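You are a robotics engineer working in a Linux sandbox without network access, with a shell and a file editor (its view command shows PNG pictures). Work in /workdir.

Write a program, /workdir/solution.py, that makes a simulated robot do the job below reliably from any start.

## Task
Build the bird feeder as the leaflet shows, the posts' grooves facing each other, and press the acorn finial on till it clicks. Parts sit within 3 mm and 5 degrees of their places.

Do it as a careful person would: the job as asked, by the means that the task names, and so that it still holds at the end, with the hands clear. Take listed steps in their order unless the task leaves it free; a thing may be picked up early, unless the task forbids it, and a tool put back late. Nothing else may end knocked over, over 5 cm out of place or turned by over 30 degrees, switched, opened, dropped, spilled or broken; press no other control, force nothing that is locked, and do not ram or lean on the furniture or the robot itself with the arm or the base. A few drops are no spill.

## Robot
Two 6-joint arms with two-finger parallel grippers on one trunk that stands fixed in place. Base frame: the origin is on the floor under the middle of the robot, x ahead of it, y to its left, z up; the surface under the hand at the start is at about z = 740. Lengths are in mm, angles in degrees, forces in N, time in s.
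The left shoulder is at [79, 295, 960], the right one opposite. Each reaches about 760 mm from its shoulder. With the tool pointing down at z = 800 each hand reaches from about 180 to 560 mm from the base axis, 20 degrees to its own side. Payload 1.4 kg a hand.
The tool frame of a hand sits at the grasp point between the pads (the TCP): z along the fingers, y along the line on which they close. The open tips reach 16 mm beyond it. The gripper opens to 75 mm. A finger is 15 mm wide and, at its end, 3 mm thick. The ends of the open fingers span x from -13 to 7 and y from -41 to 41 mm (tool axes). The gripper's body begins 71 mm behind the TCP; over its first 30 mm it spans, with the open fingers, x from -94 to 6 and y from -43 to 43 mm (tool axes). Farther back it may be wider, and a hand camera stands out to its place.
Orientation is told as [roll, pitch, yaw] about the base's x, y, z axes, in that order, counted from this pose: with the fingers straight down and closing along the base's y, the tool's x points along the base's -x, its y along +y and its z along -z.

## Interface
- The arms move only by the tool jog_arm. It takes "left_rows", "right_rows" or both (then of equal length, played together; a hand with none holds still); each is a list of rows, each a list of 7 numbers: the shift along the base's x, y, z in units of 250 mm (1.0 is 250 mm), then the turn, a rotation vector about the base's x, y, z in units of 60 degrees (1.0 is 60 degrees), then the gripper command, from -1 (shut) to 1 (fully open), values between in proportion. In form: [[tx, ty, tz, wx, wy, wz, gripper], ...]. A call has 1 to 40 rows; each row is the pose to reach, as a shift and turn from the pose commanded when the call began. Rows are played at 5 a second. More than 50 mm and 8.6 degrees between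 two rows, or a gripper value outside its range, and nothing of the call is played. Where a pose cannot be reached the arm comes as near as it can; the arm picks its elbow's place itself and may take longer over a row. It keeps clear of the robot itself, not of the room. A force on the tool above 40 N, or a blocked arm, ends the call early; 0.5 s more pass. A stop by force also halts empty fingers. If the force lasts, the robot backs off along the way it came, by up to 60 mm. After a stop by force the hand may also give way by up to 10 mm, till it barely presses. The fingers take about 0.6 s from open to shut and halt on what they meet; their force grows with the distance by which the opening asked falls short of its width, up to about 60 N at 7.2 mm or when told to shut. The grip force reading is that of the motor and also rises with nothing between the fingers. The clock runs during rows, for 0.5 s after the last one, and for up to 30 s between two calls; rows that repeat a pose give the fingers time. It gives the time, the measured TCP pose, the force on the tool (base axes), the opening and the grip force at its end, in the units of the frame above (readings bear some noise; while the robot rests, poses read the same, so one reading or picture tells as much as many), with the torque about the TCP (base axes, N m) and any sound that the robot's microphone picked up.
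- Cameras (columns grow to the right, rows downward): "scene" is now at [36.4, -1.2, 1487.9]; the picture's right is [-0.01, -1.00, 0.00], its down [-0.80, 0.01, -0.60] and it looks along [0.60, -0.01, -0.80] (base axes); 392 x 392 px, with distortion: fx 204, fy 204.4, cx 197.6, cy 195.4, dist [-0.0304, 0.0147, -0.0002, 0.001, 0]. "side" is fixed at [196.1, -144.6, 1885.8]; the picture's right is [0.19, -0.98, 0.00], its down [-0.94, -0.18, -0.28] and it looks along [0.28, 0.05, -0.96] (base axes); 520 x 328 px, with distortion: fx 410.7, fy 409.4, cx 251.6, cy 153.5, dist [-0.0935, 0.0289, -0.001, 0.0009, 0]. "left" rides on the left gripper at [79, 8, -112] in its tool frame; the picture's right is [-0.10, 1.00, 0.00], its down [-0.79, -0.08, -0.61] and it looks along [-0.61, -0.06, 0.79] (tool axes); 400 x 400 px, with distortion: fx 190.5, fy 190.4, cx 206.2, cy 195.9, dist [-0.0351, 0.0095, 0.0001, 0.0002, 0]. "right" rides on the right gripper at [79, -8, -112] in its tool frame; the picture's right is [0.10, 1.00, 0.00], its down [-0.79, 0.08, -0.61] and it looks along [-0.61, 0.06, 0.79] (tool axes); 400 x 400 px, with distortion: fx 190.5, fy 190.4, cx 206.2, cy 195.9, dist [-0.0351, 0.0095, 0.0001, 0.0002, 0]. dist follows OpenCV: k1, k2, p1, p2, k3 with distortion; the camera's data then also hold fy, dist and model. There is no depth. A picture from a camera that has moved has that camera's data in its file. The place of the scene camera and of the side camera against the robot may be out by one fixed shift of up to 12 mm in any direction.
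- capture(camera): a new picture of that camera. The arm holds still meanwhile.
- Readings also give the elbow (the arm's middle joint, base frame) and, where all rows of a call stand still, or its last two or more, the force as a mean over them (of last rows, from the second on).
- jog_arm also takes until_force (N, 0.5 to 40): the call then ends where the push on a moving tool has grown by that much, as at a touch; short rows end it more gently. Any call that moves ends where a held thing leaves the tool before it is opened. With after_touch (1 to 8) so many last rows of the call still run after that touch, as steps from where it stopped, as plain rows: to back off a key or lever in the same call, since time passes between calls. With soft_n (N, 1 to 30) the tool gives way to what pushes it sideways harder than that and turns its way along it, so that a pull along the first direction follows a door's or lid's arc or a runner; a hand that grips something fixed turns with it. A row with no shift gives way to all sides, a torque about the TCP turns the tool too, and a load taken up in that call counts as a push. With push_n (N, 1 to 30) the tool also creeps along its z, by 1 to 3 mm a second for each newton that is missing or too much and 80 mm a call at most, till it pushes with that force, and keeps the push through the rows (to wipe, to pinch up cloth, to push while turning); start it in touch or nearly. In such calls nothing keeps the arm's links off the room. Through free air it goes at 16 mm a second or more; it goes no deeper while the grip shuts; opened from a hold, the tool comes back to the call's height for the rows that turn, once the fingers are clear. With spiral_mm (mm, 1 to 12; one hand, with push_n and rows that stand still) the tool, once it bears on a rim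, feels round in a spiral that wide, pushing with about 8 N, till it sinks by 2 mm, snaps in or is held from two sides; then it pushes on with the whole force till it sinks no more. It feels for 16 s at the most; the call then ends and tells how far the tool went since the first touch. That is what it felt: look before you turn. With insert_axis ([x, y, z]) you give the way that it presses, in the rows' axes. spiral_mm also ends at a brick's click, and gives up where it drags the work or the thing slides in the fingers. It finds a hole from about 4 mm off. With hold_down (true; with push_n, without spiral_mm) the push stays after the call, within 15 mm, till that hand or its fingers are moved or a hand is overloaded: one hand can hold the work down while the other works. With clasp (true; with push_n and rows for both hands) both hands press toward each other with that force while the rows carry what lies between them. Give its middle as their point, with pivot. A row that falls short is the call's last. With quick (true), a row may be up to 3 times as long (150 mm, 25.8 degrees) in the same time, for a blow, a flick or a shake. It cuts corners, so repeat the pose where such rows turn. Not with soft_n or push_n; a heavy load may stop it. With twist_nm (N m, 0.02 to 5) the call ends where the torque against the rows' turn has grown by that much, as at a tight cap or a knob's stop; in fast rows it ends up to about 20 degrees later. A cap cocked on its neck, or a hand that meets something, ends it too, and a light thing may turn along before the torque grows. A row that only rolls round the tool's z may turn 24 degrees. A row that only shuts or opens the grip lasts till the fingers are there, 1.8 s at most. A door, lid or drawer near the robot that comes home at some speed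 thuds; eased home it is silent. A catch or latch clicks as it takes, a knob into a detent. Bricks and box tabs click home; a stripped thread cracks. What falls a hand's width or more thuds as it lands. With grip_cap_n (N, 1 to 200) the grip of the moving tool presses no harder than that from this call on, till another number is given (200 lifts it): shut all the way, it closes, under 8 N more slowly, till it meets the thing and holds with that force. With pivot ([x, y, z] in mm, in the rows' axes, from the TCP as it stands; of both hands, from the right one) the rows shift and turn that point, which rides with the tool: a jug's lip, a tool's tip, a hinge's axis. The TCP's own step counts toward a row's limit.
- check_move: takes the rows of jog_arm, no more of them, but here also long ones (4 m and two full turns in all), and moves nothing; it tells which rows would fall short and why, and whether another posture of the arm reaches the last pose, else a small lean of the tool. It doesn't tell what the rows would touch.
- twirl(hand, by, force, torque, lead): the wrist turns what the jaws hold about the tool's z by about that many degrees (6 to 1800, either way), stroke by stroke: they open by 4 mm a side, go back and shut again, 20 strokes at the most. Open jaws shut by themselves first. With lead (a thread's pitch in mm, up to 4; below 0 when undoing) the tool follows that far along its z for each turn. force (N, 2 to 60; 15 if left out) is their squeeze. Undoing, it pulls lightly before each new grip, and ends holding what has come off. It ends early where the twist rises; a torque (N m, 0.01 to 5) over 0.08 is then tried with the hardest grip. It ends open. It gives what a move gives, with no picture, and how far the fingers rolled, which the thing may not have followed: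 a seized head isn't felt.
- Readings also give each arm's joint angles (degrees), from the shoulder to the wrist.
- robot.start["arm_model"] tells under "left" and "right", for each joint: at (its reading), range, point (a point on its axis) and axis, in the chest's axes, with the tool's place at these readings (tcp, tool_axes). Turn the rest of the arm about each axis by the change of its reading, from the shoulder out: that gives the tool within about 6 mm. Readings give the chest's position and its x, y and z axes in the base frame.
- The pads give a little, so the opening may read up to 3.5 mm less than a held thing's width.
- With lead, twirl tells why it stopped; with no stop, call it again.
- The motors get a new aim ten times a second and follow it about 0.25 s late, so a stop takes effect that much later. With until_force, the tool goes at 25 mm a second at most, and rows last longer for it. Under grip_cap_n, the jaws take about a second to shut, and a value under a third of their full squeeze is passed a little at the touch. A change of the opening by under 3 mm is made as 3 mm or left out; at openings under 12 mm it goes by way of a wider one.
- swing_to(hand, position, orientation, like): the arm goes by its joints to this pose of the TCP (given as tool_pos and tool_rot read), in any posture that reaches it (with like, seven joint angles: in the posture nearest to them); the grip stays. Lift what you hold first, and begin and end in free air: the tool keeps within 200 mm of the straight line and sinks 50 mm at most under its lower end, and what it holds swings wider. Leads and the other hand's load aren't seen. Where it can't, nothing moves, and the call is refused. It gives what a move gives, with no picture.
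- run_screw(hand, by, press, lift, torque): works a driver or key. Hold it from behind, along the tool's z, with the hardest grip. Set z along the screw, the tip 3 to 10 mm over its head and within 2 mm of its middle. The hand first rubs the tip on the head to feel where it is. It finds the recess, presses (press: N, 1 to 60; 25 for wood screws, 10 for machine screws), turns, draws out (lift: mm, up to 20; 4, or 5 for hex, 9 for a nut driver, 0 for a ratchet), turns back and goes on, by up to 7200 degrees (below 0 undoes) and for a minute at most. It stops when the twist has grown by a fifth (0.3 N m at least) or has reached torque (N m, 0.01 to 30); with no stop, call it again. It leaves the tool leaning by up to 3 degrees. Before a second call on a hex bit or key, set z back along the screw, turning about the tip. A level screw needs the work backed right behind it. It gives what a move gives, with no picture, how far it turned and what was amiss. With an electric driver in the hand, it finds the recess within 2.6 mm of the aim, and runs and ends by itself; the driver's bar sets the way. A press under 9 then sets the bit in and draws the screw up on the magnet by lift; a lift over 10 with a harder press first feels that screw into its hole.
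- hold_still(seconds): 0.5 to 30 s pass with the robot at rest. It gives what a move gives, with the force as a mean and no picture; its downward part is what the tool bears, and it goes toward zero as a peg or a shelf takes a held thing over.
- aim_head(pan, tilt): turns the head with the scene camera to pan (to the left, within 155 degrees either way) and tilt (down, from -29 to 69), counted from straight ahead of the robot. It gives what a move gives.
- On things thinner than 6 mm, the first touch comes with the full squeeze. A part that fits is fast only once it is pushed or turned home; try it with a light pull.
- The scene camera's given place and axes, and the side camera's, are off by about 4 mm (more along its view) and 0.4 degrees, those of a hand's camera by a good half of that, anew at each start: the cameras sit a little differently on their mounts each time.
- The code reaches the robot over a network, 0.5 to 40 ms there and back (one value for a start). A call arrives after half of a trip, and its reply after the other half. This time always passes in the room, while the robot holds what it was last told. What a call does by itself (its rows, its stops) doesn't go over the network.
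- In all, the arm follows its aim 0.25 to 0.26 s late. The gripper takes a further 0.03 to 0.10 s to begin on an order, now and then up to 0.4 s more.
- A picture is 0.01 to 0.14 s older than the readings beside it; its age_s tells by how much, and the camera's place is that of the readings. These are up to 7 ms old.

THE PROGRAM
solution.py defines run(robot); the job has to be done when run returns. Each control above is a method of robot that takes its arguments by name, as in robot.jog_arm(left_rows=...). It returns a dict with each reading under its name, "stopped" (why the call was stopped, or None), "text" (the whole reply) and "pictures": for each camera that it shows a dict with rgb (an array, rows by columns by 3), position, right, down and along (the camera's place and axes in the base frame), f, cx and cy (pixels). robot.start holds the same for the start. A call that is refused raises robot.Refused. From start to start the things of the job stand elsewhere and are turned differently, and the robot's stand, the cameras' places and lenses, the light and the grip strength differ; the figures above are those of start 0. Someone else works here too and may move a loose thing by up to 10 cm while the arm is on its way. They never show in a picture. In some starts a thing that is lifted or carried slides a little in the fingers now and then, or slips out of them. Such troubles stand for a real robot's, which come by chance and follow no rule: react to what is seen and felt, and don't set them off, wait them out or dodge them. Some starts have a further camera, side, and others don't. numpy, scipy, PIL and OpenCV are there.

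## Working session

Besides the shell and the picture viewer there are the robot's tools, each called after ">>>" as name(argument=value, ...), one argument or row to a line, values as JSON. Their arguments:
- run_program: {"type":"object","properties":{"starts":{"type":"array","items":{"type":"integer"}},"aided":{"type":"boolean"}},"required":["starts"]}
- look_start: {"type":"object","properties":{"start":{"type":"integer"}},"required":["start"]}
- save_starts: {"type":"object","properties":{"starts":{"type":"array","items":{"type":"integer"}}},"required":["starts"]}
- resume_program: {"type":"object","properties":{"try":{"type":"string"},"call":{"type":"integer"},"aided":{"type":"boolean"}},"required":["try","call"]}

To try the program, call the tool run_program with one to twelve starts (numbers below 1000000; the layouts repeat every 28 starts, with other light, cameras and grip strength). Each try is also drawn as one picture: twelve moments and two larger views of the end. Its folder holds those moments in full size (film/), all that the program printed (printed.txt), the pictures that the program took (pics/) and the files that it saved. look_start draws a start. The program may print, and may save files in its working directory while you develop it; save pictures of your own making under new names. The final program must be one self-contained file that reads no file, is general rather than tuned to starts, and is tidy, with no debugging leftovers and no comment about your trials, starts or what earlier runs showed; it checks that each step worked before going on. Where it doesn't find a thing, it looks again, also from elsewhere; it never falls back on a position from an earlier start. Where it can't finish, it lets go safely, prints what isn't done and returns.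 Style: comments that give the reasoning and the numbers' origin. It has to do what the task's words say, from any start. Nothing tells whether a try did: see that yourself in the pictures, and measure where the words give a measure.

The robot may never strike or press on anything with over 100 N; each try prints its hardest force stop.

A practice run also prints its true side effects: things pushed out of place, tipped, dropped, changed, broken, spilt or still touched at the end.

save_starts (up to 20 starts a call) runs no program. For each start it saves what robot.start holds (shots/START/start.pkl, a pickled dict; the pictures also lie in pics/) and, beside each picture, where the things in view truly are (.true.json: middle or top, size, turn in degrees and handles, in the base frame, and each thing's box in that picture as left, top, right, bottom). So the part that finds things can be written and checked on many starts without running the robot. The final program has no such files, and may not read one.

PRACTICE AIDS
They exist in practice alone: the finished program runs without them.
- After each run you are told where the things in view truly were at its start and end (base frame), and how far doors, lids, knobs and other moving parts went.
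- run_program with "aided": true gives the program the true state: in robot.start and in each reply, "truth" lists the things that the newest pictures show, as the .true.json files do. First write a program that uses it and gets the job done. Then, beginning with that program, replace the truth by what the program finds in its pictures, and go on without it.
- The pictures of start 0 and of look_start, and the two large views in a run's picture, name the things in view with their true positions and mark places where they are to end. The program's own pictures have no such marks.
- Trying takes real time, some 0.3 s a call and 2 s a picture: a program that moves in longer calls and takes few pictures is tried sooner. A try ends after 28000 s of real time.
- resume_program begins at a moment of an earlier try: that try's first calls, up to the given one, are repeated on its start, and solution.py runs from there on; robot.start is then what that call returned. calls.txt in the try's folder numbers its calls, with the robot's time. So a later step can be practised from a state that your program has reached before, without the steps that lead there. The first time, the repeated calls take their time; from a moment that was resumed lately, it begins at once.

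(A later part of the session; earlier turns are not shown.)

```bash
cd /workdir && cat src/30_picture.py src/40_estimate.py
```

```text
# ---------------------------------------------------------------------------
# Pictures: colours, and the fit of a shape's edges to the edges seen.
# ---------------------------------------------------------------------------

# Colours as (log red/green, log blue/green) from neutral grey. Shade and blur move a colour
# toward grey, so each is a ray: its usual value, the weakest and strongest share of that,
# and the angle by which it may stray.
COLOURS = {
    "table": ((-0.13, 0.16), 0.4, 2.5, 40),
    "green": ((-0.21, -0.23), 0.35, 2.0, 32),
    "pale": ((0.135, -0.27), 0.3, 1.6, 17),
    "oak": ((0.26, -0.48), 0.55, 2.0, 12),
    "cedar": ((0.45, -0.37), 0.35, 2.0, 13),
    "red": ((0.69, -0.10), 0.35, 2.0, 19),
}
PAINTS = [*COLOURS, "glass", "paper"]
GAMMA = 2.0  # of the cameras; with it the fitted sizes come out as round numbers
STEP = 0.25  # px between the points at which a line across an edge is read


def soft(x):
    return np.clip(0.5 + x, 0, 1)


class Picture:
    def __init__(self, shot, grey=None):
        self.reported = shift(*shot["position"])
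        u, _, vt = np.linalg.svd(np.array([shot["right"], shot["down"], shot["along"]]).T)
        self.reported[:3, :3] = u @ vt
        self.focal = np.array([shot["f"], shot.get("fy", shot["f"])])
        self.centre = np.array([shot["cx"], shot["cy"]])
        self.distortion = np.array(shot.get("dist", np.zeros(5)), float)
        rgb = np.asarray(shot["rgb"], np.float32)[..., :3]
        self.size = np.array(rgb.shape[1::-1])
        # Blur spreads light, not its gamma-coded value: only in linear light is an edge where it seems.
        self.light = (rgb / 255) ** GAMMA
        smooth = cv2.GaussianBlur(rgb, (0, 0), 0.7) + 4
        self.bright = smooth.mean(2)
        chroma = np.log(smooth[..., ::2] / smooth[..., 1:2])
        # The blue table is the white balance; a picture with little of it keeps the camera's last one.
        blue = (chroma[..., 1] - chroma[..., 0] > 0.14) & (chroma[..., 1] > 0.03) & (self.bright > 45)
        if blue.mean() > (0.01 if grey is None else 0.2):
            grey = np.median(chroma[blue], 0) - COLOURS["table"][0]
        self.grey = grey
        self.chroma = (chroma - (0 if grey is None else grey)).astype(np.float32)
        self.matches = {}

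    def match(self, colour):
        """How well each pixel fits the colour, from 0 to 1."""
        if colour not in self.matches:
            red, blue = self.chroma[..., 0], self.chroma[..., 1]
            if colour == "glass":    # a pane takes red out of whatever lies behind it
                fit = soft((0.09 - red) / 0.08) * (1 - self.match("table"))
            elif colour == "paper":
                fit = soft((0.13 - np.hypot(red - 0.015, blue + 0.04)) / 0.05) * soft((self.bright - 110) / 30)
            else:
                (u, v), weakest, strongest, stray = COLOURS[colour]
                along, across = (red * u + blue * v) / (u * u + v * v), (red * v - blue * u) / (u * u + v * v)
                fit = (soft((along - weakest) / 0.25) * soft((strongest - along) / 0.4)
                       * soft((stray - np.abs(np.arctan2(across, along)) / RAD) / (0.6 * stray)))
            self.matches[colour] = fit.astype(np.float32)
        return self.matches[colour]

    def project(self, points):
        """Pixels of points that are given in the camera's frame."""
        depth = np.maximum(points[..., 2], 1.0)
        x, y = points[..., 0] / depth, points[..., 1] / depth
        k1, k2, p1, p2, k3 = self.distortion
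        r = np.minimum(x * x + y * y, 3.0)
        gain = 1 + r * (k1 + r * (k2 + r * k3))
        return np.stack([x * gain + 2 * p1 * x * y + p2 * (r + 2 * x * x),
                         y * gain + 2 * p2 * x * y + p1 * (r + 2 * y * y)], -1) * self.focal + self.centre

    def rays(self, pixels):
        plain = (np.asarray(pixels, float).reshape(-1, 1, 2) - self.centre) / self.focal
        flat = cv2.undistortPoints(plain, np.eye(3), self.distortion).reshape(-1, 2)
        return np.column_stack([flat, np.ones(len(flat))])

    def contains(self, pixels, border=3):
        return ((pixels > border) & (pixels < self.size - 1 - border)).all(-1)

    @staticmethod
    def read(image, pixels, method=cv2.INTER_LINEAR):
        return cv2.remap(image, pixels.astype(np.float32), None, method, borderMode=cv2.BORDER_REPLICATE)


def unhidden(eye, points, bodies, balls=None):
    """Which points the eye sees past the bodies, given as (shape, pose, swell), and past the balls."""
    seen = np.ones(len(points), bool)
    ways = points - eye
    lengths = np.maximum((ways * ways).sum(1), 1e-9)

    def passes(centre, radius):
        nearest = np.clip(ways @ (centre - eye) / lengths, 0, 1)[:, None] * ways + eye
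        return seen & (((nearest - centre) ** 2).sum(1) < radius ** 2)

    for shape, pose, swell in bodies:
        near = np.flatnonzero(passes(carry(pose, shape.centre), shape.radius + max(swell, 0)))
        if len(near):
            back = inverse(pose)
            seen[near] = np.isinf(shape.entries(carry(back, eye), carry(back, points[near]), swell).min(1))
    for ball in () if balls is None else balls:
        seen &= ~passes(ball[:3], ball[3])
    return seen


class Outline:
    """Points on the visible edges of some rigidly joined shapes, as one picture should show them."""

    def __init__(self, picture, camera, members, others, balls=None, spacing=3.0):
        self.picture, self.camera = picture, camera
        eye, to_camera = camera[:3, 3], inverse(camera)
        # A shape's own edges lie on its skin, so it hides only what is a little under that.
        bodies = [(shape, pose, -0.35) for shape, pose in members] + others
        columns, self.expected = [], 0.0
        for shape, pose in members:
            ends = carry(pose, shape.edges(carry(inverse(pose), eye)))
            ends = ends[carry(to_camera, ends)[..., 2].min(1) > 15]
            pixels = picture.project(carry(to_camera, ends))
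            length = np.linalg.norm(pixels[:, 1] - pixels[:, 0], axis=1)
            count = np.clip(np.round(length / spacing), 1, 40).astype(int) * (length > 0.3)
            edge = np.repeat(np.arange(len(ends)), count)
            share = (np.arange(len(edge)) - np.repeat(np.cumsum(count) - count, count) + 0.5) / count[edge]
            way = ends[edge, 1] - ends[edge, 0]
            points = ends[edge, 0] + way * share[:, None]
            keep = picture.contains(picture.project(carry(to_camera, points))) & (points[:, 2] > TABLE - 2)
            keep[keep] = unhidden(eye, points[keep], bodies, balls)
            points, way, edge = points[keep], way[keep], edge[keep]
            if not len(points):
                continue
            pixels = picture.project(carry(to_camera, points))
            along = picture.project(carry(to_camera, points + way * 0.01)) - pixels
            normal = along[:, ::-1] * (-1, 1) / np.linalg.norm(along, axis=1)[:, None]
            # Which colour of this shape, if any, lies just to either side of the edge.
            sides = []
            for sign in (-1, 1):
                far = carry(inverse(pose) @ camera, picture.rays(pixels + sign * 0.6 * normal) * 3000)
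                entries = shape.entries(carry(inverse(pose), eye), far)
                sides.append(np.where(np.isinf(entries.min(1)), "", np.array(shape.colours)[entries.argmin(1)]))
            stands_for = np.minimum(length[edge] / count[edge], 6.0)
            columns.append((points, pixels, normal, np.stack(sides, 1), stands_for, np.bincount(edge)[edge]))
        self.length = 0.0
        if columns:
            self.points, self.pixels, self.normal, self.sides, self.span, self.fellows = (
                np.concatenate(column) for column in zip(*columns))
            self.length = self.span.sum()
            local = carry(to_camera, self.points)
            self.scale = picture.focal[0] / local[:, 2]
            slant = -(self.normal * local[:, :2]).sum(1) / local[:, 2]
            self.pull = np.column_stack([self.normal, slant]) * self.scale[:, None] @ camera[:3, :3].T

    def slopes(self, pivot):
        """Pixels that each edge point moves across its edge per mm and degree of a nudge about pivot."""
        return np.hstack([self.pull, np.cross(self.points - pivot, self.pull) * RAD])

    def scan(self, reach, step):
        """Across each edge point: offsets, edge strength, and the own colour's fit on either side."""
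        gap = max(1, round(1.0 / step))
        count = int(reach / step) + 2 * gap
        offsets = np.arange(-count, count + 1) * step
        across = self.pixels[:, None] + self.normal[:, None] * offsets[None, :, None]
        along = (self.normal[:, ::-1] * (1, -1))[:, None] * np.minimum(self.span / 3, 1.2)[:, None, None]
        light = sum(Picture.read(self.picture.light, across + k * along, cv2.INTER_CUBIC) for k in (-1, 0, 1)) / 3
        change = np.linalg.norm(light[:, 3 * gap:-gap] - light[:, gap:-3 * gap], axis=2)
        level = np.linalg.norm(light[:, 3 * gap:-gap] + light[:, gap:-3 * gap], axis=2) / 2
        own = np.where(self.sides[:, 0] != "", self.sides[:, 0], self.sides[:, 1])
        fits = np.zeros((2,) + change.shape, np.float32)
        for side, window in enumerate((slice(0, -4 * gap), slice(4 * gap, None))):
            wanted = np.where(self.sides[:, side] != "", self.sides[:, side], own)
            for colour in set(wanted) - {""}:
                rows = wanted == colour
                fits[side, rows] = Picture.read(self.picture.match(colour), across[rows][:, window])
        inside = (self.sides != "").T[:, :, None]
        return offsets[2 * gap:-2 * gap], change, change / (level + 0.03), (fits * inside).max(0), (fits * ~inside).max(0)

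    def likeness(self, reach):
        """Table of how much each offset looks like this edge, for searching."""
        offsets, _, contrast, inner, outer = self.scan(reach, 1.0)
        rim = (self.sides == "").any(1)[:, None]
        table = np.minimum(contrast / 0.45, 1) * (0.25 + 0.75 * inner) * 0.6 + rim * (inner - outer) * 0.5 + inner * 0.15
        return offsets, (table * self.span[:, None]).astype(np.float32)

    def nearest_edges(self, reach):
        """Offset of the best edge near each point, its error in px (inf: none), and the colour's fit."""
        offsets, change, contrast, inner, _ = self.scan(reach.max() + 0.5, STEP)
        peak = np.zeros(change.shape, bool)
        peak[:, 1:-1] = (change[:, 1:-1] > change[:, :-2]) & (change[:, 1:-1] >= change[:, 2:])
        worth = peak * np.minimum(contrast, 0.7) * (0.3 + 0.7 * inner) * np.exp(-1.2 * (offsets / reach[:, None]) ** 2)
        worth[np.abs(offsets) > reach[:, None] + 0.3] = 0
        rows, best = np.arange(len(change)), np.clip(worth.argmax(1), 1, len(offsets) - 2)
        before, at, after = (change[rows, best + k] for k in (-1, 0, 1))
        offset = offsets[best] + STEP * np.clip((before - after) / (2 * (before - 2 * at + after) - 1e-9), -1, 1)
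        strength = contrast[rows, best]
        error = np.where((worth[rows, best] > 0) & (strength > 0.1), np.hypot(0.18, 0.07 / (strength + 1e-3)), np.inf)
        return offset, error, inner[:, len(offsets) // 2]


class Sighting:
    """Result of fitting shapes to a picture: a nudge about pivot, and what the edges say about it."""

    def __init__(self, picture, camera, members, others, balls, pivot, spread, rng):
        self.step, self.length = np.zeros(6), 0.0
        self.edge_share = self.colour_share = self.score = self.surprise = 0.0

        def outline(spacing):
            moved = nudge(self.step, pivot)
            return Outline(picture, camera, [(shape, moved @ pose) for shape, pose in members], others, balls, spacing)

        values, vectors = np.linalg.eigh(spread)
        root = vectors * np.sqrt(np.maximum(values, 1e-10))
        prior = np.linalg.inv(root @ root.T)
        seen = outline(3.0)
        self.expected = seen.length
        if seen.length < 15:
            return
        doubt = np.linalg.norm(seen.slopes(pivot) @ root, axis=1)
        if np.percentile(doubt, 80) > 0.9:
            white, width = np.zeros(6), np.eye(6) * 1.2
            for reach in (3 * doubt.max() + 2, doubt.max() + 3):
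                white, width = self.search(seen, pivot + self.step[:3], root, white, width, min(reach, 45), rng)
                self.step = root @ white
                seen = outline(3.0)
                if seen.length < 15:
                    return
        for widest in (2.5, 1.8, 1.2):
            reach = np.clip(2.5 * np.linalg.norm(seen.slopes(pivot) @ root, axis=1) + 0.8, 1.2, widest)
            offset, error, colour = seen.nearest_edges(reach)
            slopes = seen.slopes(pivot + self.step[:3])
            # Points of one edge share a bias (bevel, shade) of about 0.15 px and 0.1 mm: it must not average out.
            weight = 1 / (error ** 2 * 3 / seen.span + seen.fellows * (0.15 ** 2 + (0.1 * seen.scale) ** 2))
            change = np.zeros(6)
            for _ in range(6):
                trust = weight / (1 + ((offset - slopes @ change) / (0.45 * widest)) ** 2) ** 2
                self.information = slopes.T * trust @ slopes
                self.evidence = slopes.T @ (trust * (offset + slopes @ self.step))
                change = np.linalg.solve(self.information + prior, self.evidence) - self.step
            self.step = self.step + change
            hit = np.isfinite(error) & (np.abs(offset - slopes @ change) < 0.7)
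            self.length, self.last = seen.length, (seen, hit)
            self.edge_share = np.average(hit, weights=seen.span)
            self.colour_share = np.average(colour, weights=seen.span)
            self.score = (seen.span * (hit * (0.5 + 0.5 * colour) - 0.35)).sum()
            if widest > 1.2:
                seen = outline(3.0)
                if seen.length < 15:
                    break
        self.surprise = float(self.step @ prior @ self.step)

    @property
    def good(self):
        return self.length > 25 and self.edge_share > 0.5 and self.colour_share > 0.4 and self.surprise < 30

    def search(self, seen, pivot, root, white, width, reach, rng):
        """Cross-entropy search in the prior's whitened coordinates, on the tabled likeness."""
        offsets, table = seen.likeness(reach)
        rows = np.arange(0, len(table), len(table) // 300 + 1)
        slopes, start = seen.slopes(pivot)[rows] @ root, white
        for _ in range(4):
            tries = white + rng.standard_normal((700, 6)) @ width.T
            columns = np.clip(np.rint((tries - start) @ slopes.T - offsets[0]), 0, len(offsets) - 1).astype(int)
            score = table[rows, columns].sum(1) / seen.span[rows].sum() - 0.005 * (tries ** 2).sum(1)
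            best = tries[np.argsort(-score)[:24]]
            white = best[:8].mean(0)
            width = np.linalg.cholesky(np.cov(best.T) + 1e-3 * np.eye(6))
        return white, width * 1.5


def silhouette(picture, camera, members, zoom, border):
    """The members painted far to near, as a colour number per pixel (0: none), and the patch's corner."""
    local = np.concatenate([carry(inverse(camera) @ pose, shape.corners) for shape, pose in members])
    if local[:, 2].min() < 30:
        return None, None
    pixels = (picture.project(local) + 0.5) * zoom - 0.5
    corner = np.floor(pixels.min(0)).astype(int) - border
    patch = np.zeros(np.ceil(pixels.max(0)).astype(int)[::-1] - corner[::-1] + border + 1, np.uint8)
    fine = ((pixels - corner) * 16).round().astype(np.int32)
    counts = np.array([len(hull) for shape, _ in members for hull in shape.hulls])
    starts, colours = np.cumsum(counts) - counts, [colour for shape, _ in members for colour in shape.colours]
    for k in np.argsort(-np.linalg.norm(np.add.reduceat(local, starts), axis=1) / counts):
        outline = cv2.convexHull(fine[starts[k]:starts[k] + counts[k]])
        cv2.fillConvexPoly(patch, outline, PAINTS.index(colours[k]) + 1, shift=4)
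    return patch, corner


class Search:
    """Finds where the members' colours are, by sliding their silhouette over a picture.

    Pixels that other things have taken count as outside.
    """

    BORDER = 120

    def __init__(self, picture, camera, members, pitch, taken):
        self.picture, self.camera, self.members, self.pitch = picture, camera, members, pitch
        self.middle = np.mean([carry(pose, shape.centre) for shape, pose in members], 0)
        self.radius = max(np.linalg.norm(carry(pose, shape.centre) - self.middle) + shape.radius for shape, pose in members)
        self.colours = {colour for shape, _ in members for colour in shape.colours}
        self.main = picture.match(members[0][0].colour) * (1 - taken)
        self.layers = {colour: picture.match(colour) * (1 - 0.8 * taken) for colour in self.colours}
        self.layers["outside"] = (1 - self.main + np.maximum(picture.match("table"), taken)) / 2
        self.zoomed = {}

    def slide(self, name, zoom, mask, low, high):
        if (name, zoom) not in self.zoomed:
            layer = cv2.resize(self.layers[name], None, fx=zoom, fy=zoom,
                               interpolation=cv2.INTER_AREA if zoom < 1 else cv2.INTER_LINEAR)
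            self.zoomed[name, zoom] = np.pad(layer, self.BORDER, constant_values=0.3)
        window = self.zoomed[name, zoom][low[1]:high[1], low[0]:high[0]]
        return cv2.matchTemplate(window, mask.astype(np.float32), cv2.TM_CCORR)

    def near(self, pose):
        """The best level shift of this pose within the pitch, as (score, pose)."""
        point = carry(pose, self.middle)
        local = carry(inverse(self.camera), point)
        pixel = self.picture.project(local)
        if local[2] < 60 or not self.picture.contains(pixel, 0):
            return 0.0, pose
        scale = self.picture.focal[0] / local[2]
        (column, row), wide = pixel.astype(int), int((0.75 * self.pitch + self.radius / 2) * scale) + 2
        around = self.main[max(row - wide, 0):row + wide, max(column - wide, 0):column + wide]
        if around.sum() < 0.05 * (self.radius * scale) ** 2:
            return 0.0, pose
        zoom = 2.0 ** min(1, math.floor(math.log2(34 / (self.radius * scale))))
        reach = int(0.75 * self.pitch * scale * zoom) + 2
        patch, corner = silhouette(self.picture, self.camera, [(s, pose @ p) for s, p in self.members], zoom, 4)
        if patch is None:
            return 0.0, pose
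        low, high = corner + self.BORDER - reach, corner + self.BORDER + reach + patch.shape[::-1]
        if low.min() < 0 or (high > self.picture.size * zoom + 2 * self.BORDER - 1).any():
            return 0.0, pose
        inside = (patch > 0).astype(np.uint8)
        ring = cv2.dilate(inside, np.ones((7, 7), np.uint8)) - inside
        fits = sum(self.slide(colour, zoom, patch == PAINTS.index(colour) + 1, low, high) for colour in self.colours)
        _, score, _, at = cv2.minMaxLoc(fits / inside.sum() * self.slide("outside", zoom, ring, low, high) / ring.sum())
        ray = self.camera[:3, :3] @ self.picture.rays(pixel + (np.array(at) - reach) / zoom)[0]
        move = self.camera[:3, 3] + ray * (point[2] - self.camera[2, 3]) / min(ray[2], -1e-3) - point
        return score * (np.linalg.norm(move) < 2 * self.pitch), shift(*move) @ pose

    def ranked(self, places, attitudes):
        """All places in a few attitudes, then the best places in all of them; best first."""
        few = [attitudes[int(len(attitudes) * share)] for share in (0, 0.27, 0.62)][:len(attitudes)]
        rough = {place: max(self.near(shift(*place) @ way)[0] for way in few) for place in places}
        found = [self.near(shift(*place) @ way) for place in sorted(rough, key=rough.get)[-7:] for way in attitudes]
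        return sorted(found, key=lambda pair: -pair[0])


# ---------------------------------------------------------------------------
# The estimate: one Kalman filter over the errors of arms, cameras and parts.
# Only relative poses matter, and it keeps track of how well each is known.
# ---------------------------------------------------------------------------

STATES = 200
FREE = 1e4  # a spread that says nothing
# Degrees by which a link trails its motor; the arm's weight takes up the play of the other joints.
BACKLASH = np.array([0.13, 0.0, 0.0, 0.0, 0.06, 0.03])


class Filter:
    def __init__(self):
        self.covariance = np.zeros((STATES, STATES))
        self.nodes, self.used = [], 0

    def enrol(self, node, spread):
        slot = slice(self.used, self.used + len(spread))
        self.covariance[slot, slot] = np.diag(np.square(spread))
        self.nodes.append(node)
        self.used = slot.stop
        return slot

    def spread(self, slopes):
        return slopes @ self.covariance @ slopes.T

    def learn(self, slopes, information, evidence):
        cross = self.covariance @ slopes.T
        gain = cross @ np.linalg.inv(np.eye(len(slopes)) + information @ slopes @ cross)
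        self.covariance -= gain @ information @ cross.T
        self.covariance = (self.covariance + self.covariance.T) / 2
        change = gain @ evidence
        for node in self.nodes:
            node.absorb(change[node.slot])

    def redefine(self, slot, slopes):
        """Make these states the given combination of the present ones."""
        self.covariance[slot] = slopes @ self.covariance
        self.covariance[:, slot] = self.covariance @ slopes.T


class Node:
    """A pose that rides on a parent (None: the table). Its error is a nudge in its own axes."""

    def __init__(self, filter_, parent, local, spread):
        self.filter, self.parent, self.local = filter_, parent, local
        self.slot = filter_.enrol(self, spread)

    @property
    def pose(self):
        return self.local if self.parent is None else self.parent.pose @ self.local

    def absorb(self, change):
        self.local = self.local @ nudge(change)

    def slopes(self):
        """The node's twist per unit of each state."""
        slopes = np.zeros((6, STATES)) if self.parent is None else self.parent.slopes()
        slopes[:, self.slot] = twists(self.pose)
        return slopes

    def slopes_against(self, other, frame):
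        """The nudge of this node against the other, in a frame's axes and about its origin."""
        return np.linalg.solve(twists(frame), self.slopes() - (0 if other is None else other.slopes()))

    def doubt(self, other, frame):
        return np.sqrt(np.diag(self.filter.spread(self.slopes_against(other, frame))))

    def rides_on(self, other):
        return self.parent is other or (isinstance(self.parent, Node) and self.parent.rides_on(other))

    def hang_on(self, parent):
        """From now on move with this parent; nothing that is known gets lost."""
        pose = self.pose
        self.filter.redefine(self.slot, self.slopes_against(parent, pose))
        self.parent, self.local = parent, pose if parent is None else inverse(parent.pose) @ pose

    def put(self, parent, local, spread, frame=None):
        """Forget what was known, and start anew from this pose."""
        self.filter.redefine(self.slot, np.zeros((6, STATES)))
        self.parent, self.local = parent, local
        self.loosen(spread, frame)

    def loosen(self, spread, frame=None):
        """The node may have moved on its parent by so much along and about a frame's axes."""
        root = np.linalg.solve(twists(self.pose), twists(self.pose if frame is None else frame)) * spread
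        self.filter.covariance[self.slot, self.slot] += root @ root.T

    def pin(self, other, pose, spread, frame):
        """Contact with the other tells that the node is at this pose, to within spread along the frame's axes."""
        move = inverse(frame) @ pose @ inverse(self.pose) @ frame
        information = np.diag(1 / np.square(spread))
        self.filter.learn(self.slopes_against(other, frame), information, information @ difference(move, np.eye(4)))


class Chain:
    """The true pose of a hand from its joint readings.

    Fits to pictures show that the readings are out by an offset per joint (about 1 degree in
    the arm and 2 in the wrist), by a sag in step with each joint's load, and by one fixed shift.
    """

    def __init__(self, filter_, side, read):
        self.side, self.bias, self.read = side, np.zeros(15), read
        self.slot = filter_.enrol(self, [1.2, 1.2, 1.2, 2.5, 2.5, 2.5] + [0.0, 0.1, 0.1, 0.3, 0.3, 0.3] + [12.0] * 3)
        self.set(read)

    def set(self, motors):
        self.motors, self.read = motors, np.clip(self.read, motors - BACKLASH, motors + BACKLASH)
        self.torques = own_weight_torques(self.side, motors)
        self.absorb(0)

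    def absorb(self, change):
        self.bias = self.bias + change
        self.true = self.read + self.bias[:6] + self.bias[6:12] * self.torques
        self.pose = shift(*self.bias[12:]) @ chain(self.side, self.true)[2]

    def slopes(self):
        joints = jacobian(self.side, self.true, -self.bias[12:])
        slopes = np.zeros((6, STATES))
        slopes[:, self.slot] = np.hstack([joints, joints * self.torques, np.eye(6)[:, :3]])
        return slopes


class Thing(Node):
    def __init__(self, filter_, kind):
        super().__init__(filter_, None, np.eye(4), np.zeros(6))
        self.kind, self.found, self.fitted, self.seat, self.grooves = kind, False, False, None, np.zeros(4)

    def rename_axes(self, rotation):
        """The thing stands as it stood, but its axes turn out to be these."""
        self.local = self.local @ rotation
        self.filter.redefine(self.slot, twists(rotation).T @ np.eye(STATES)[self.slot])

    @property
    def root(self):
        return self.parent.root if isinstance(self.parent, Thing) else self

    @property
    def shape(self):
        return SHAPES[self.kind]

    @property
    def middle(self):
        return carry(self.pose, self.shape.centre)
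```

```bash
cd /workdir && cat src/50_arm.py
```

```text
# ---------------------------------------------------------------------------
# An arm: readings, clearances, paths, and moves that allow for soft joints.
# ---------------------------------------------------------------------------

ROW_UNITS = np.array([250.0] * 3 + [60.0] * 3)
FULL_OPENING = 75.0
# Measured by small steps in free air and by leaning on the table: each joint rests this many
# degrees short of its command, and gives way with this stiffness (N m per radian).
LAG = np.array([0.18, 0.72, 0.45, 0.31, 0.28, 0.24])
STIFFNESS = np.array([80.0, 80.0, 80.0, 10.0, 10.0, 10.0])
# What the offsets of Chain leave unexplained; it changes over some tens of degrees of joint travel.
SLOP = np.array([0.7, 0.7, 0.7, 0.2, 0.2, 0.2])
SLOP_TRAVEL = 25.0
LINK_RADIUS = 46.0
# In newtons, from the arm's sag under each.
WEIGHTS = {"post": 0.42, "wall": 0.33, "pane": 0.54, "cone": 0.25, "frame": 0.7, "roof": 2.2, "cupola": 0.2, "acorn": 0.07}
# The robot's own body, as check_move outlines it: the beam that bears the arms, their feet, the head's mast.
TRUNK = Cluster([(Shape("dark").box(84, 700, 862, 445, (84, 0)), np.eye(4))],
                [(65, y, z, LINK_RADIUS) for y in (-300, 300) for z in (860, 910, 960)]
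                + [(0, 0, z, 75) for z in range(900, 1500, 100)])


class Trouble(Exception):
    """A step did not go as planned."""


class Missing(Trouble):
    """A thing is not where it should be."""

    def __init__(self, thing):
        super().__init__(f"the {thing.kind} is not where it was")
        self.thing = thing


def read_pose(reply, name):
    return from_roll_pitch_yaw(reply[name + "_tool_pos"], reply[name + "_tool_rot"])


def hand_members(opening):
    """The hand's shapes in the tool's frame; without an opening, all but the fingers."""
    return [(GRIPPER_BODY, np.eye(4)), (HAND_CAMERA, np.eye(4))] + [
        (finger, shift(y=sign * opening / 2)) for sign, finger in FINGERS.items() if opening is not None]


def link_balls(side, q):
    points = chain(side, q)[0]
    centres = [a + (b - a) * share for a, b in zip(points[1:3], points[2:4]) for share in np.linspace(0.2, 1, 6)]
    return np.column_stack([np.array([*centres, points[4]]), np.full(13, LINK_RADIUS)])


@functools.lru_cache(maxsize=None)
def bare_hand(opening):
    return Cluster(hand_members(opening))


class Router:
    """A free path in joint space, by two random trees that grow toward each other."""

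    WEIGHT = np.array([1.0, 1.0, 0.8, 0.5, 0.4, 0.25])   # how far each joint swings the hand

    def __init__(self, arm, goal, margin):
        self.arm, self.margin, self.rng = arm, margin, arm.scene.rng
        self.moving, self.obstacles = arm.laden(), arm.scene.obstacles(arm)
        self.ends = arm.read, goal
        self.gaps = [arm.clearance(q, self.moving, self.obstacles, margin) for q in self.ends]

    def clear(self, q):
        # Near its ends a path may be as tight as they are.
        tight = [gap - 1.5 + self.margin / 44 * np.abs(q - end).max() for end, gap in zip(self.ends, self.gaps)]
        return self.arm.clearance(q, self.moving, self.obstacles, self.margin) >= min(self.margin, *tight)

    def between(self, a, b):
        return np.linspace(a, b, int(np.abs(b - a) @ self.WEIGHT / 2.5) + 2)[1:]

    def grow(self, tree, target):
        """Add a branch toward the target, as far as it is free. Tells whether it got there."""
        stem = min(tree, key=lambda node: np.abs(node[0] - target) @ self.WEIGHT)
        steps = self.between(stem[0], target)
        free = list(itertools.takewhile(self.clear, steps))
        tree.append((free[-1], stem) if free else stem)
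        return len(free) == len(steps)

    def samples(self):
        """Postures to try: straight over both ends first, then ever farther afield."""
        poses = [self.arm.pose_at(q) for q in self.ends]
        for up, k in itertools.product((40, 90, 150), (0, 1)):
            yield k, self.arm.solve(shift(z=up) @ poses[k], 1)
        for attempt in range(240):
            k = attempt % 2
            if attempt % 6 < 4:
                yield k, self.arm.solve(shift(*self.rng.normal((0, 0, 90), 60)) @ poses[k], 1)
            else:
                wander = self.rng.normal((0, -12, -5, 0, 0, 0), 8 + attempt / 5)
                along = self.ends[0] + (self.ends[1] - self.ends[0]) * self.rng.random()
                yield k, np.clip(along + wander, JOINT_LOW + 2, JOINT_HIGH - 2)

    def corners(self):
        trees = [[(q, None)] for q in self.ends]
        for k, sample in itertools.chain([(0, self.ends[0])], self.samples()):
            if sample is not None:
                self.grow(trees[k], sample)
                if self.grow(trees[1 - k], trees[k][-1][0]):
                    return self.straightened([tree[-1] for tree in trees])
        return None

    def straightened(self, tips):
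        path = []
        for node in tips:
            path.reverse()
            while node:
                path.append(node[0])
                node = node[1]
        corners, at = [], 0
        while at < len(path) - 1:
            at = next(k for k in range(len(path) - 1, at, -1)
                      if k == at + 1 or all(map(self.clear, self.between(path[at], path[k]))))
            corners.append(path[at])
        return corners


class Arm:
    def __init__(self, scene, name, side):
        self.scene, self.robot, self.name, self.side = scene, scene.robot, name, side
        start = self.robot.start
        self.aim = read_pose(start, name)
        self.chain = Chain(scene.filter, side, joint_angles(side, self.aim))
        self.tool = Node(scene.filter, self.chain, np.eye(4), SLOP)
        self.mount = inverse(self.aim) @ Picture(start["pictures"][name]).reported
        self.mount[:3, 3] = 79.3, 7.8 * side, -112.2
        self.camera = Node(scene.filter, self.tool, self.mount, [2.0, 2.0, 3.0, 0.3, 0.3, 0.3])
        self.opening = self.gap = FULL_OPENING
        self.goal, self.droop = self.read, np.zeros(6)
        self.force, self.load, self.grip, self.grey = np.zeros(3), None, None, None
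        self.clicks = 0

    @property
    def read(self):
        return self.chain.read

    @property
    def pose(self):
        return self.tool.pose

    def note(self, pose):
        """Take in a reading of the tool's pose."""
        motors = joint_angles(self.side, pose)
        if motors is not None and np.abs(motors - self.chain.motors).max() > 0.03:
            kept = math.exp(-np.linalg.norm(motors - self.chain.motors) / SLOP_TRAVEL - 0.01)
            self.chain.set(motors)
            self.scene.filter.redefine(self.tool.slot, kept * np.eye(STATES)[self.tool.slot])
            self.tool.local = blend(np.eye(4), self.tool.local, kept)
            self.tool.loosen(SLOP * math.sqrt(1 - kept ** 2))

    def solve(self, pose, room=0.0):
        """The readings at which the hand is truly at this pose; None if it is out of reach."""
        bias = self.chain.bias
        true = joint_angles(self.side, shift(*-bias[12:]) @ pose @ inverse(self.tool.local))
        if true is None:
            return None
        read = true - bias[:6] - bias[6:12] * own_weight_torques(self.side, true - bias[:6])
        return read if joint_room(read) >= room else None

    def pose_at(self, read):
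        bias = self.chain.bias
        true = read + bias[:6] + bias[6:12] * own_weight_torques(self.side, read)
        return shift(*bias[12:]) @ chain(self.side, true)[2] @ self.tool.local

    def body(self, read=None):
        """The hand's shapes and the links' balls, where they are or would be at these readings."""
        pose = self.pose if read is None else self.pose_at(read)
        balls = link_balls(self.side, self.read if read is None else read)
        balls[:, :3] += self.chain.bias[12:]
        return [(shape, pose @ local) for shape, local in hand_members(self.gap)], balls

    def clearance(self, read, moving, obstacles, limit):
        """Least distance of the moving cluster (in the tool's frame) and the links from all else."""
        # The robot keeps clear of itself by its readings; the room is seen through the cameras.
        as_read, balls = chain(self.side, read)[2], link_balls(self.side, read)
        gap = moving.distance(carry(inverse(as_read), balls[:3, :3]), limit, LINK_RADIUS)
        gap = TRUNK.gap(moving, as_read, gap)
        pose, centres = self.pose_at(read), balls[:, :3] + self.chain.bias[12:]
        gap = min(gap, (moving.skin @ pose[2, :3]).min() + pose[2, 3] - TABLE, centres[:, 2].min() - LINK_RADIUS - TABLE)
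        if len(obstacles.balls):
            apart = np.linalg.norm(centres[:, None] - obstacles.balls[:, :3], axis=2) - obstacles.balls[:, 3]
            gap = min(gap, apart.min() - LINK_RADIUS)
        return obstacles.gap(moving, pose, obstacles.distance(centres, gap, LINK_RADIUS))

    def laden(self):
        if self.load is None:
            return bare_hand(round(max(self.gap, self.opening)))
        return Cluster(hand_members(self.gap) + [(self.load.shape, self.load.local)])

    def route(self, goal):
        for margin in (22.0, 14.0, 8.0):
            corners = Router(self, goal, margin).corners()
            if corners:
                return corners
        raise Trouble(f"no free path for the {self.name} arm")

    def play(self, commands, **options):
        """Send joint commands as rows. Tells whether they ran to their end."""
        poses = [chain(self.side, np.clip(q, JOINT_LOW - 1.5, JOINT_HIGH + 1.5))[2] for q in commands]
        return self.play_poses(poses, **options)

    def play_poses(self, poses, **options):
        steps, last = [], self.aim
        for pose in poses:
            change = difference(pose, last)
            count = int(max(np.linalg.norm(change[:3]) / 48, np.linalg.norm(change[3:]) / 8.2)) + 1
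            steps += [blend(last, pose, k / count) for k in range(1, count + 1)]
            last = pose
        while steps:
            rows = []
            for pose in steps[:40]:
                change = difference(pose, self.aim)
                if np.linalg.norm(change[3:]) > 165:
                    break
                rows.append([*(change / ROW_UNITS).tolist(), float(2 * self.opening / FULL_OPENING - 1)])
            self.aim, steps = steps[len(rows) - 1], steps[len(rows):]
            reply = self.robot.jog_arm(**{self.name + "_rows": rows}, **options)
            self.scene.take(reply)
            self.clicks += "click" in reply["text"].lower()
            if reply["stopped"] or "out of reach" in reply["text"]:
                # The robot then takes the pose that it has got to as its command.
                self.aim, self.goal = read_pose(reply, self.name), self.read
                self.droop, steps = np.zeros(6), None
            if self.load and self.opening == 0 and self.gap < self.grip.width / 2 - 1:
                raise Missing(self.load)
        return steps is not None

    def follow(self, path, gives=None):
        """Go through these readings, each joint led by its lag, and by what it is to give under a force."""
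        commands, last, turned, way = [], self.read, self.read, np.zeros(6)
        for k, q in enumerate(path):
            moving = np.abs(q - last) > 0.04
            turned = np.where(moving & (np.sign(q - last) != way), last, turned)
            way, last = np.where(moving, np.sign(q - last), way), np.where(moving, q, last)
            commands.append(q + way * (LAG + BACKLASH) + self.droop + self.sag(q) + (0 if gives is None else gives[k]))
        # The play in a joint is taken up from where it last turned round.
        self.goal, self.way, self.chain.read, self.command = path[-1], way, turned, commands[-1]
        done = self.play(commands + commands[-1:])
        self.chain.set(self.chain.motors)
        return done

    def give(self, read, force, point):
        """Degrees by which the joints must be commanded past these readings, to exert a force at a point of the tool."""
        levers = jacobian(self.side, read, carry(chain(self.side, read)[2], point))[:3]
        return levers.T @ force / 1000 / RAD / STIFFNESS / RAD

    def sag(self, read):
        if self.load is None:
            return 0.0
        return self.give(read, WEIGHTS[self.load.kind] * UP, carry(self.load.local, self.load.shape.centre))

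    def stroke(self, legs, point=(0, 0, 0)):
        """Go through legs of (pose, force that the point is to exert there, rows)."""
        path, gives, start, pushed = [], [], self.pose, np.zeros(3)
        for pose, force, count in legs:
            for share in np.arange(1, count + 1) / count:
                path.append(self.solve(blend(start @ shift(*point), pose @ shift(*point), share) @ inverse(shift(*point)), -1))
                if path[-1] is None:
                    raise Trouble(f"the {self.name} arm cannot reach")
                gives.append(self.give(path[-1], pushed + (force - pushed) * share, point))
            start, pushed = pose, force
        return self.follow(path, gives)

    def travel(self, goal):
        """Go to these readings through free air."""
        for _ in range(3):
            path, last = [], self.read
            for corner in self.route(goal):
                # Rows of 7 degrees and 40 mm at most, eased at both ends so that corners are not cut.
                swing = np.linalg.norm(jacobian(self.side, last, self.pose_at(last)[:3, 3])[:3] @ (corner - last))
                count = int(max(np.abs(corner - last).max() / 6.5, swing / 40)) + 1
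                shares = np.interp(np.arange(1, count + 3), [0, 2, count, count + 2], [0, 1, count - 1, count]) / count \
                    if count > 2 else np.arange(1, count + 2) / (count + 1)
                path += [last + (corner - last) * share for share in shares]
                last = corner
            if self.follow(path):
                self.learn_droop()
                return
        raise Trouble(f"the {self.name} arm is held up")

    def learn_droop(self):
        """After a move in free air: an error beyond the joints' scatter is sag, and will come again."""
        error = self.goal - self.read
        self.droop = np.clip(0.8 * self.droop + error - np.clip(error, -LAG - 0.3, LAG + 0.3), -5, 5)

    def line(self, pose, pace=12.0):
        """Move straight to a pose, by pace mm a row."""
        change = difference(pose, self.pose)
        return self.stroke([(pose, np.zeros(3), int(max(np.linalg.norm(change[:3]) / pace, np.linalg.norm(change[3:]) / 4)) + 1)])

    def miss(self, pose, point):
        """Shift of a point on the tool, and turn, that would bring the hand to this pose."""
        return difference(pose @ shift(*point), self.pose @ shift(*point))

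    def settle(self, pose, point, within):
        """Move to a pose in free air, and again until the point is within so many mm (or mm by axis) of its place."""
        if np.linalg.norm(self.miss(pose, point)[3:]) > 35:
            raise Trouble(f"the {self.name} hand would have to turn too far")
        for _ in range(4):
            if not self.line(pose):
                raise Trouble(f"the {self.name} hand met something")
            self.learn_droop()
            if np.linalg.norm(self.miss(pose, point)[:3] / within) < 1:
                break

    def set_opening(self, opening):
        """Move the fingers, with the arm at ease where it is."""
        self.opening = min(opening, FULL_OPENING)
        self.follow([self.read] * 4)
```

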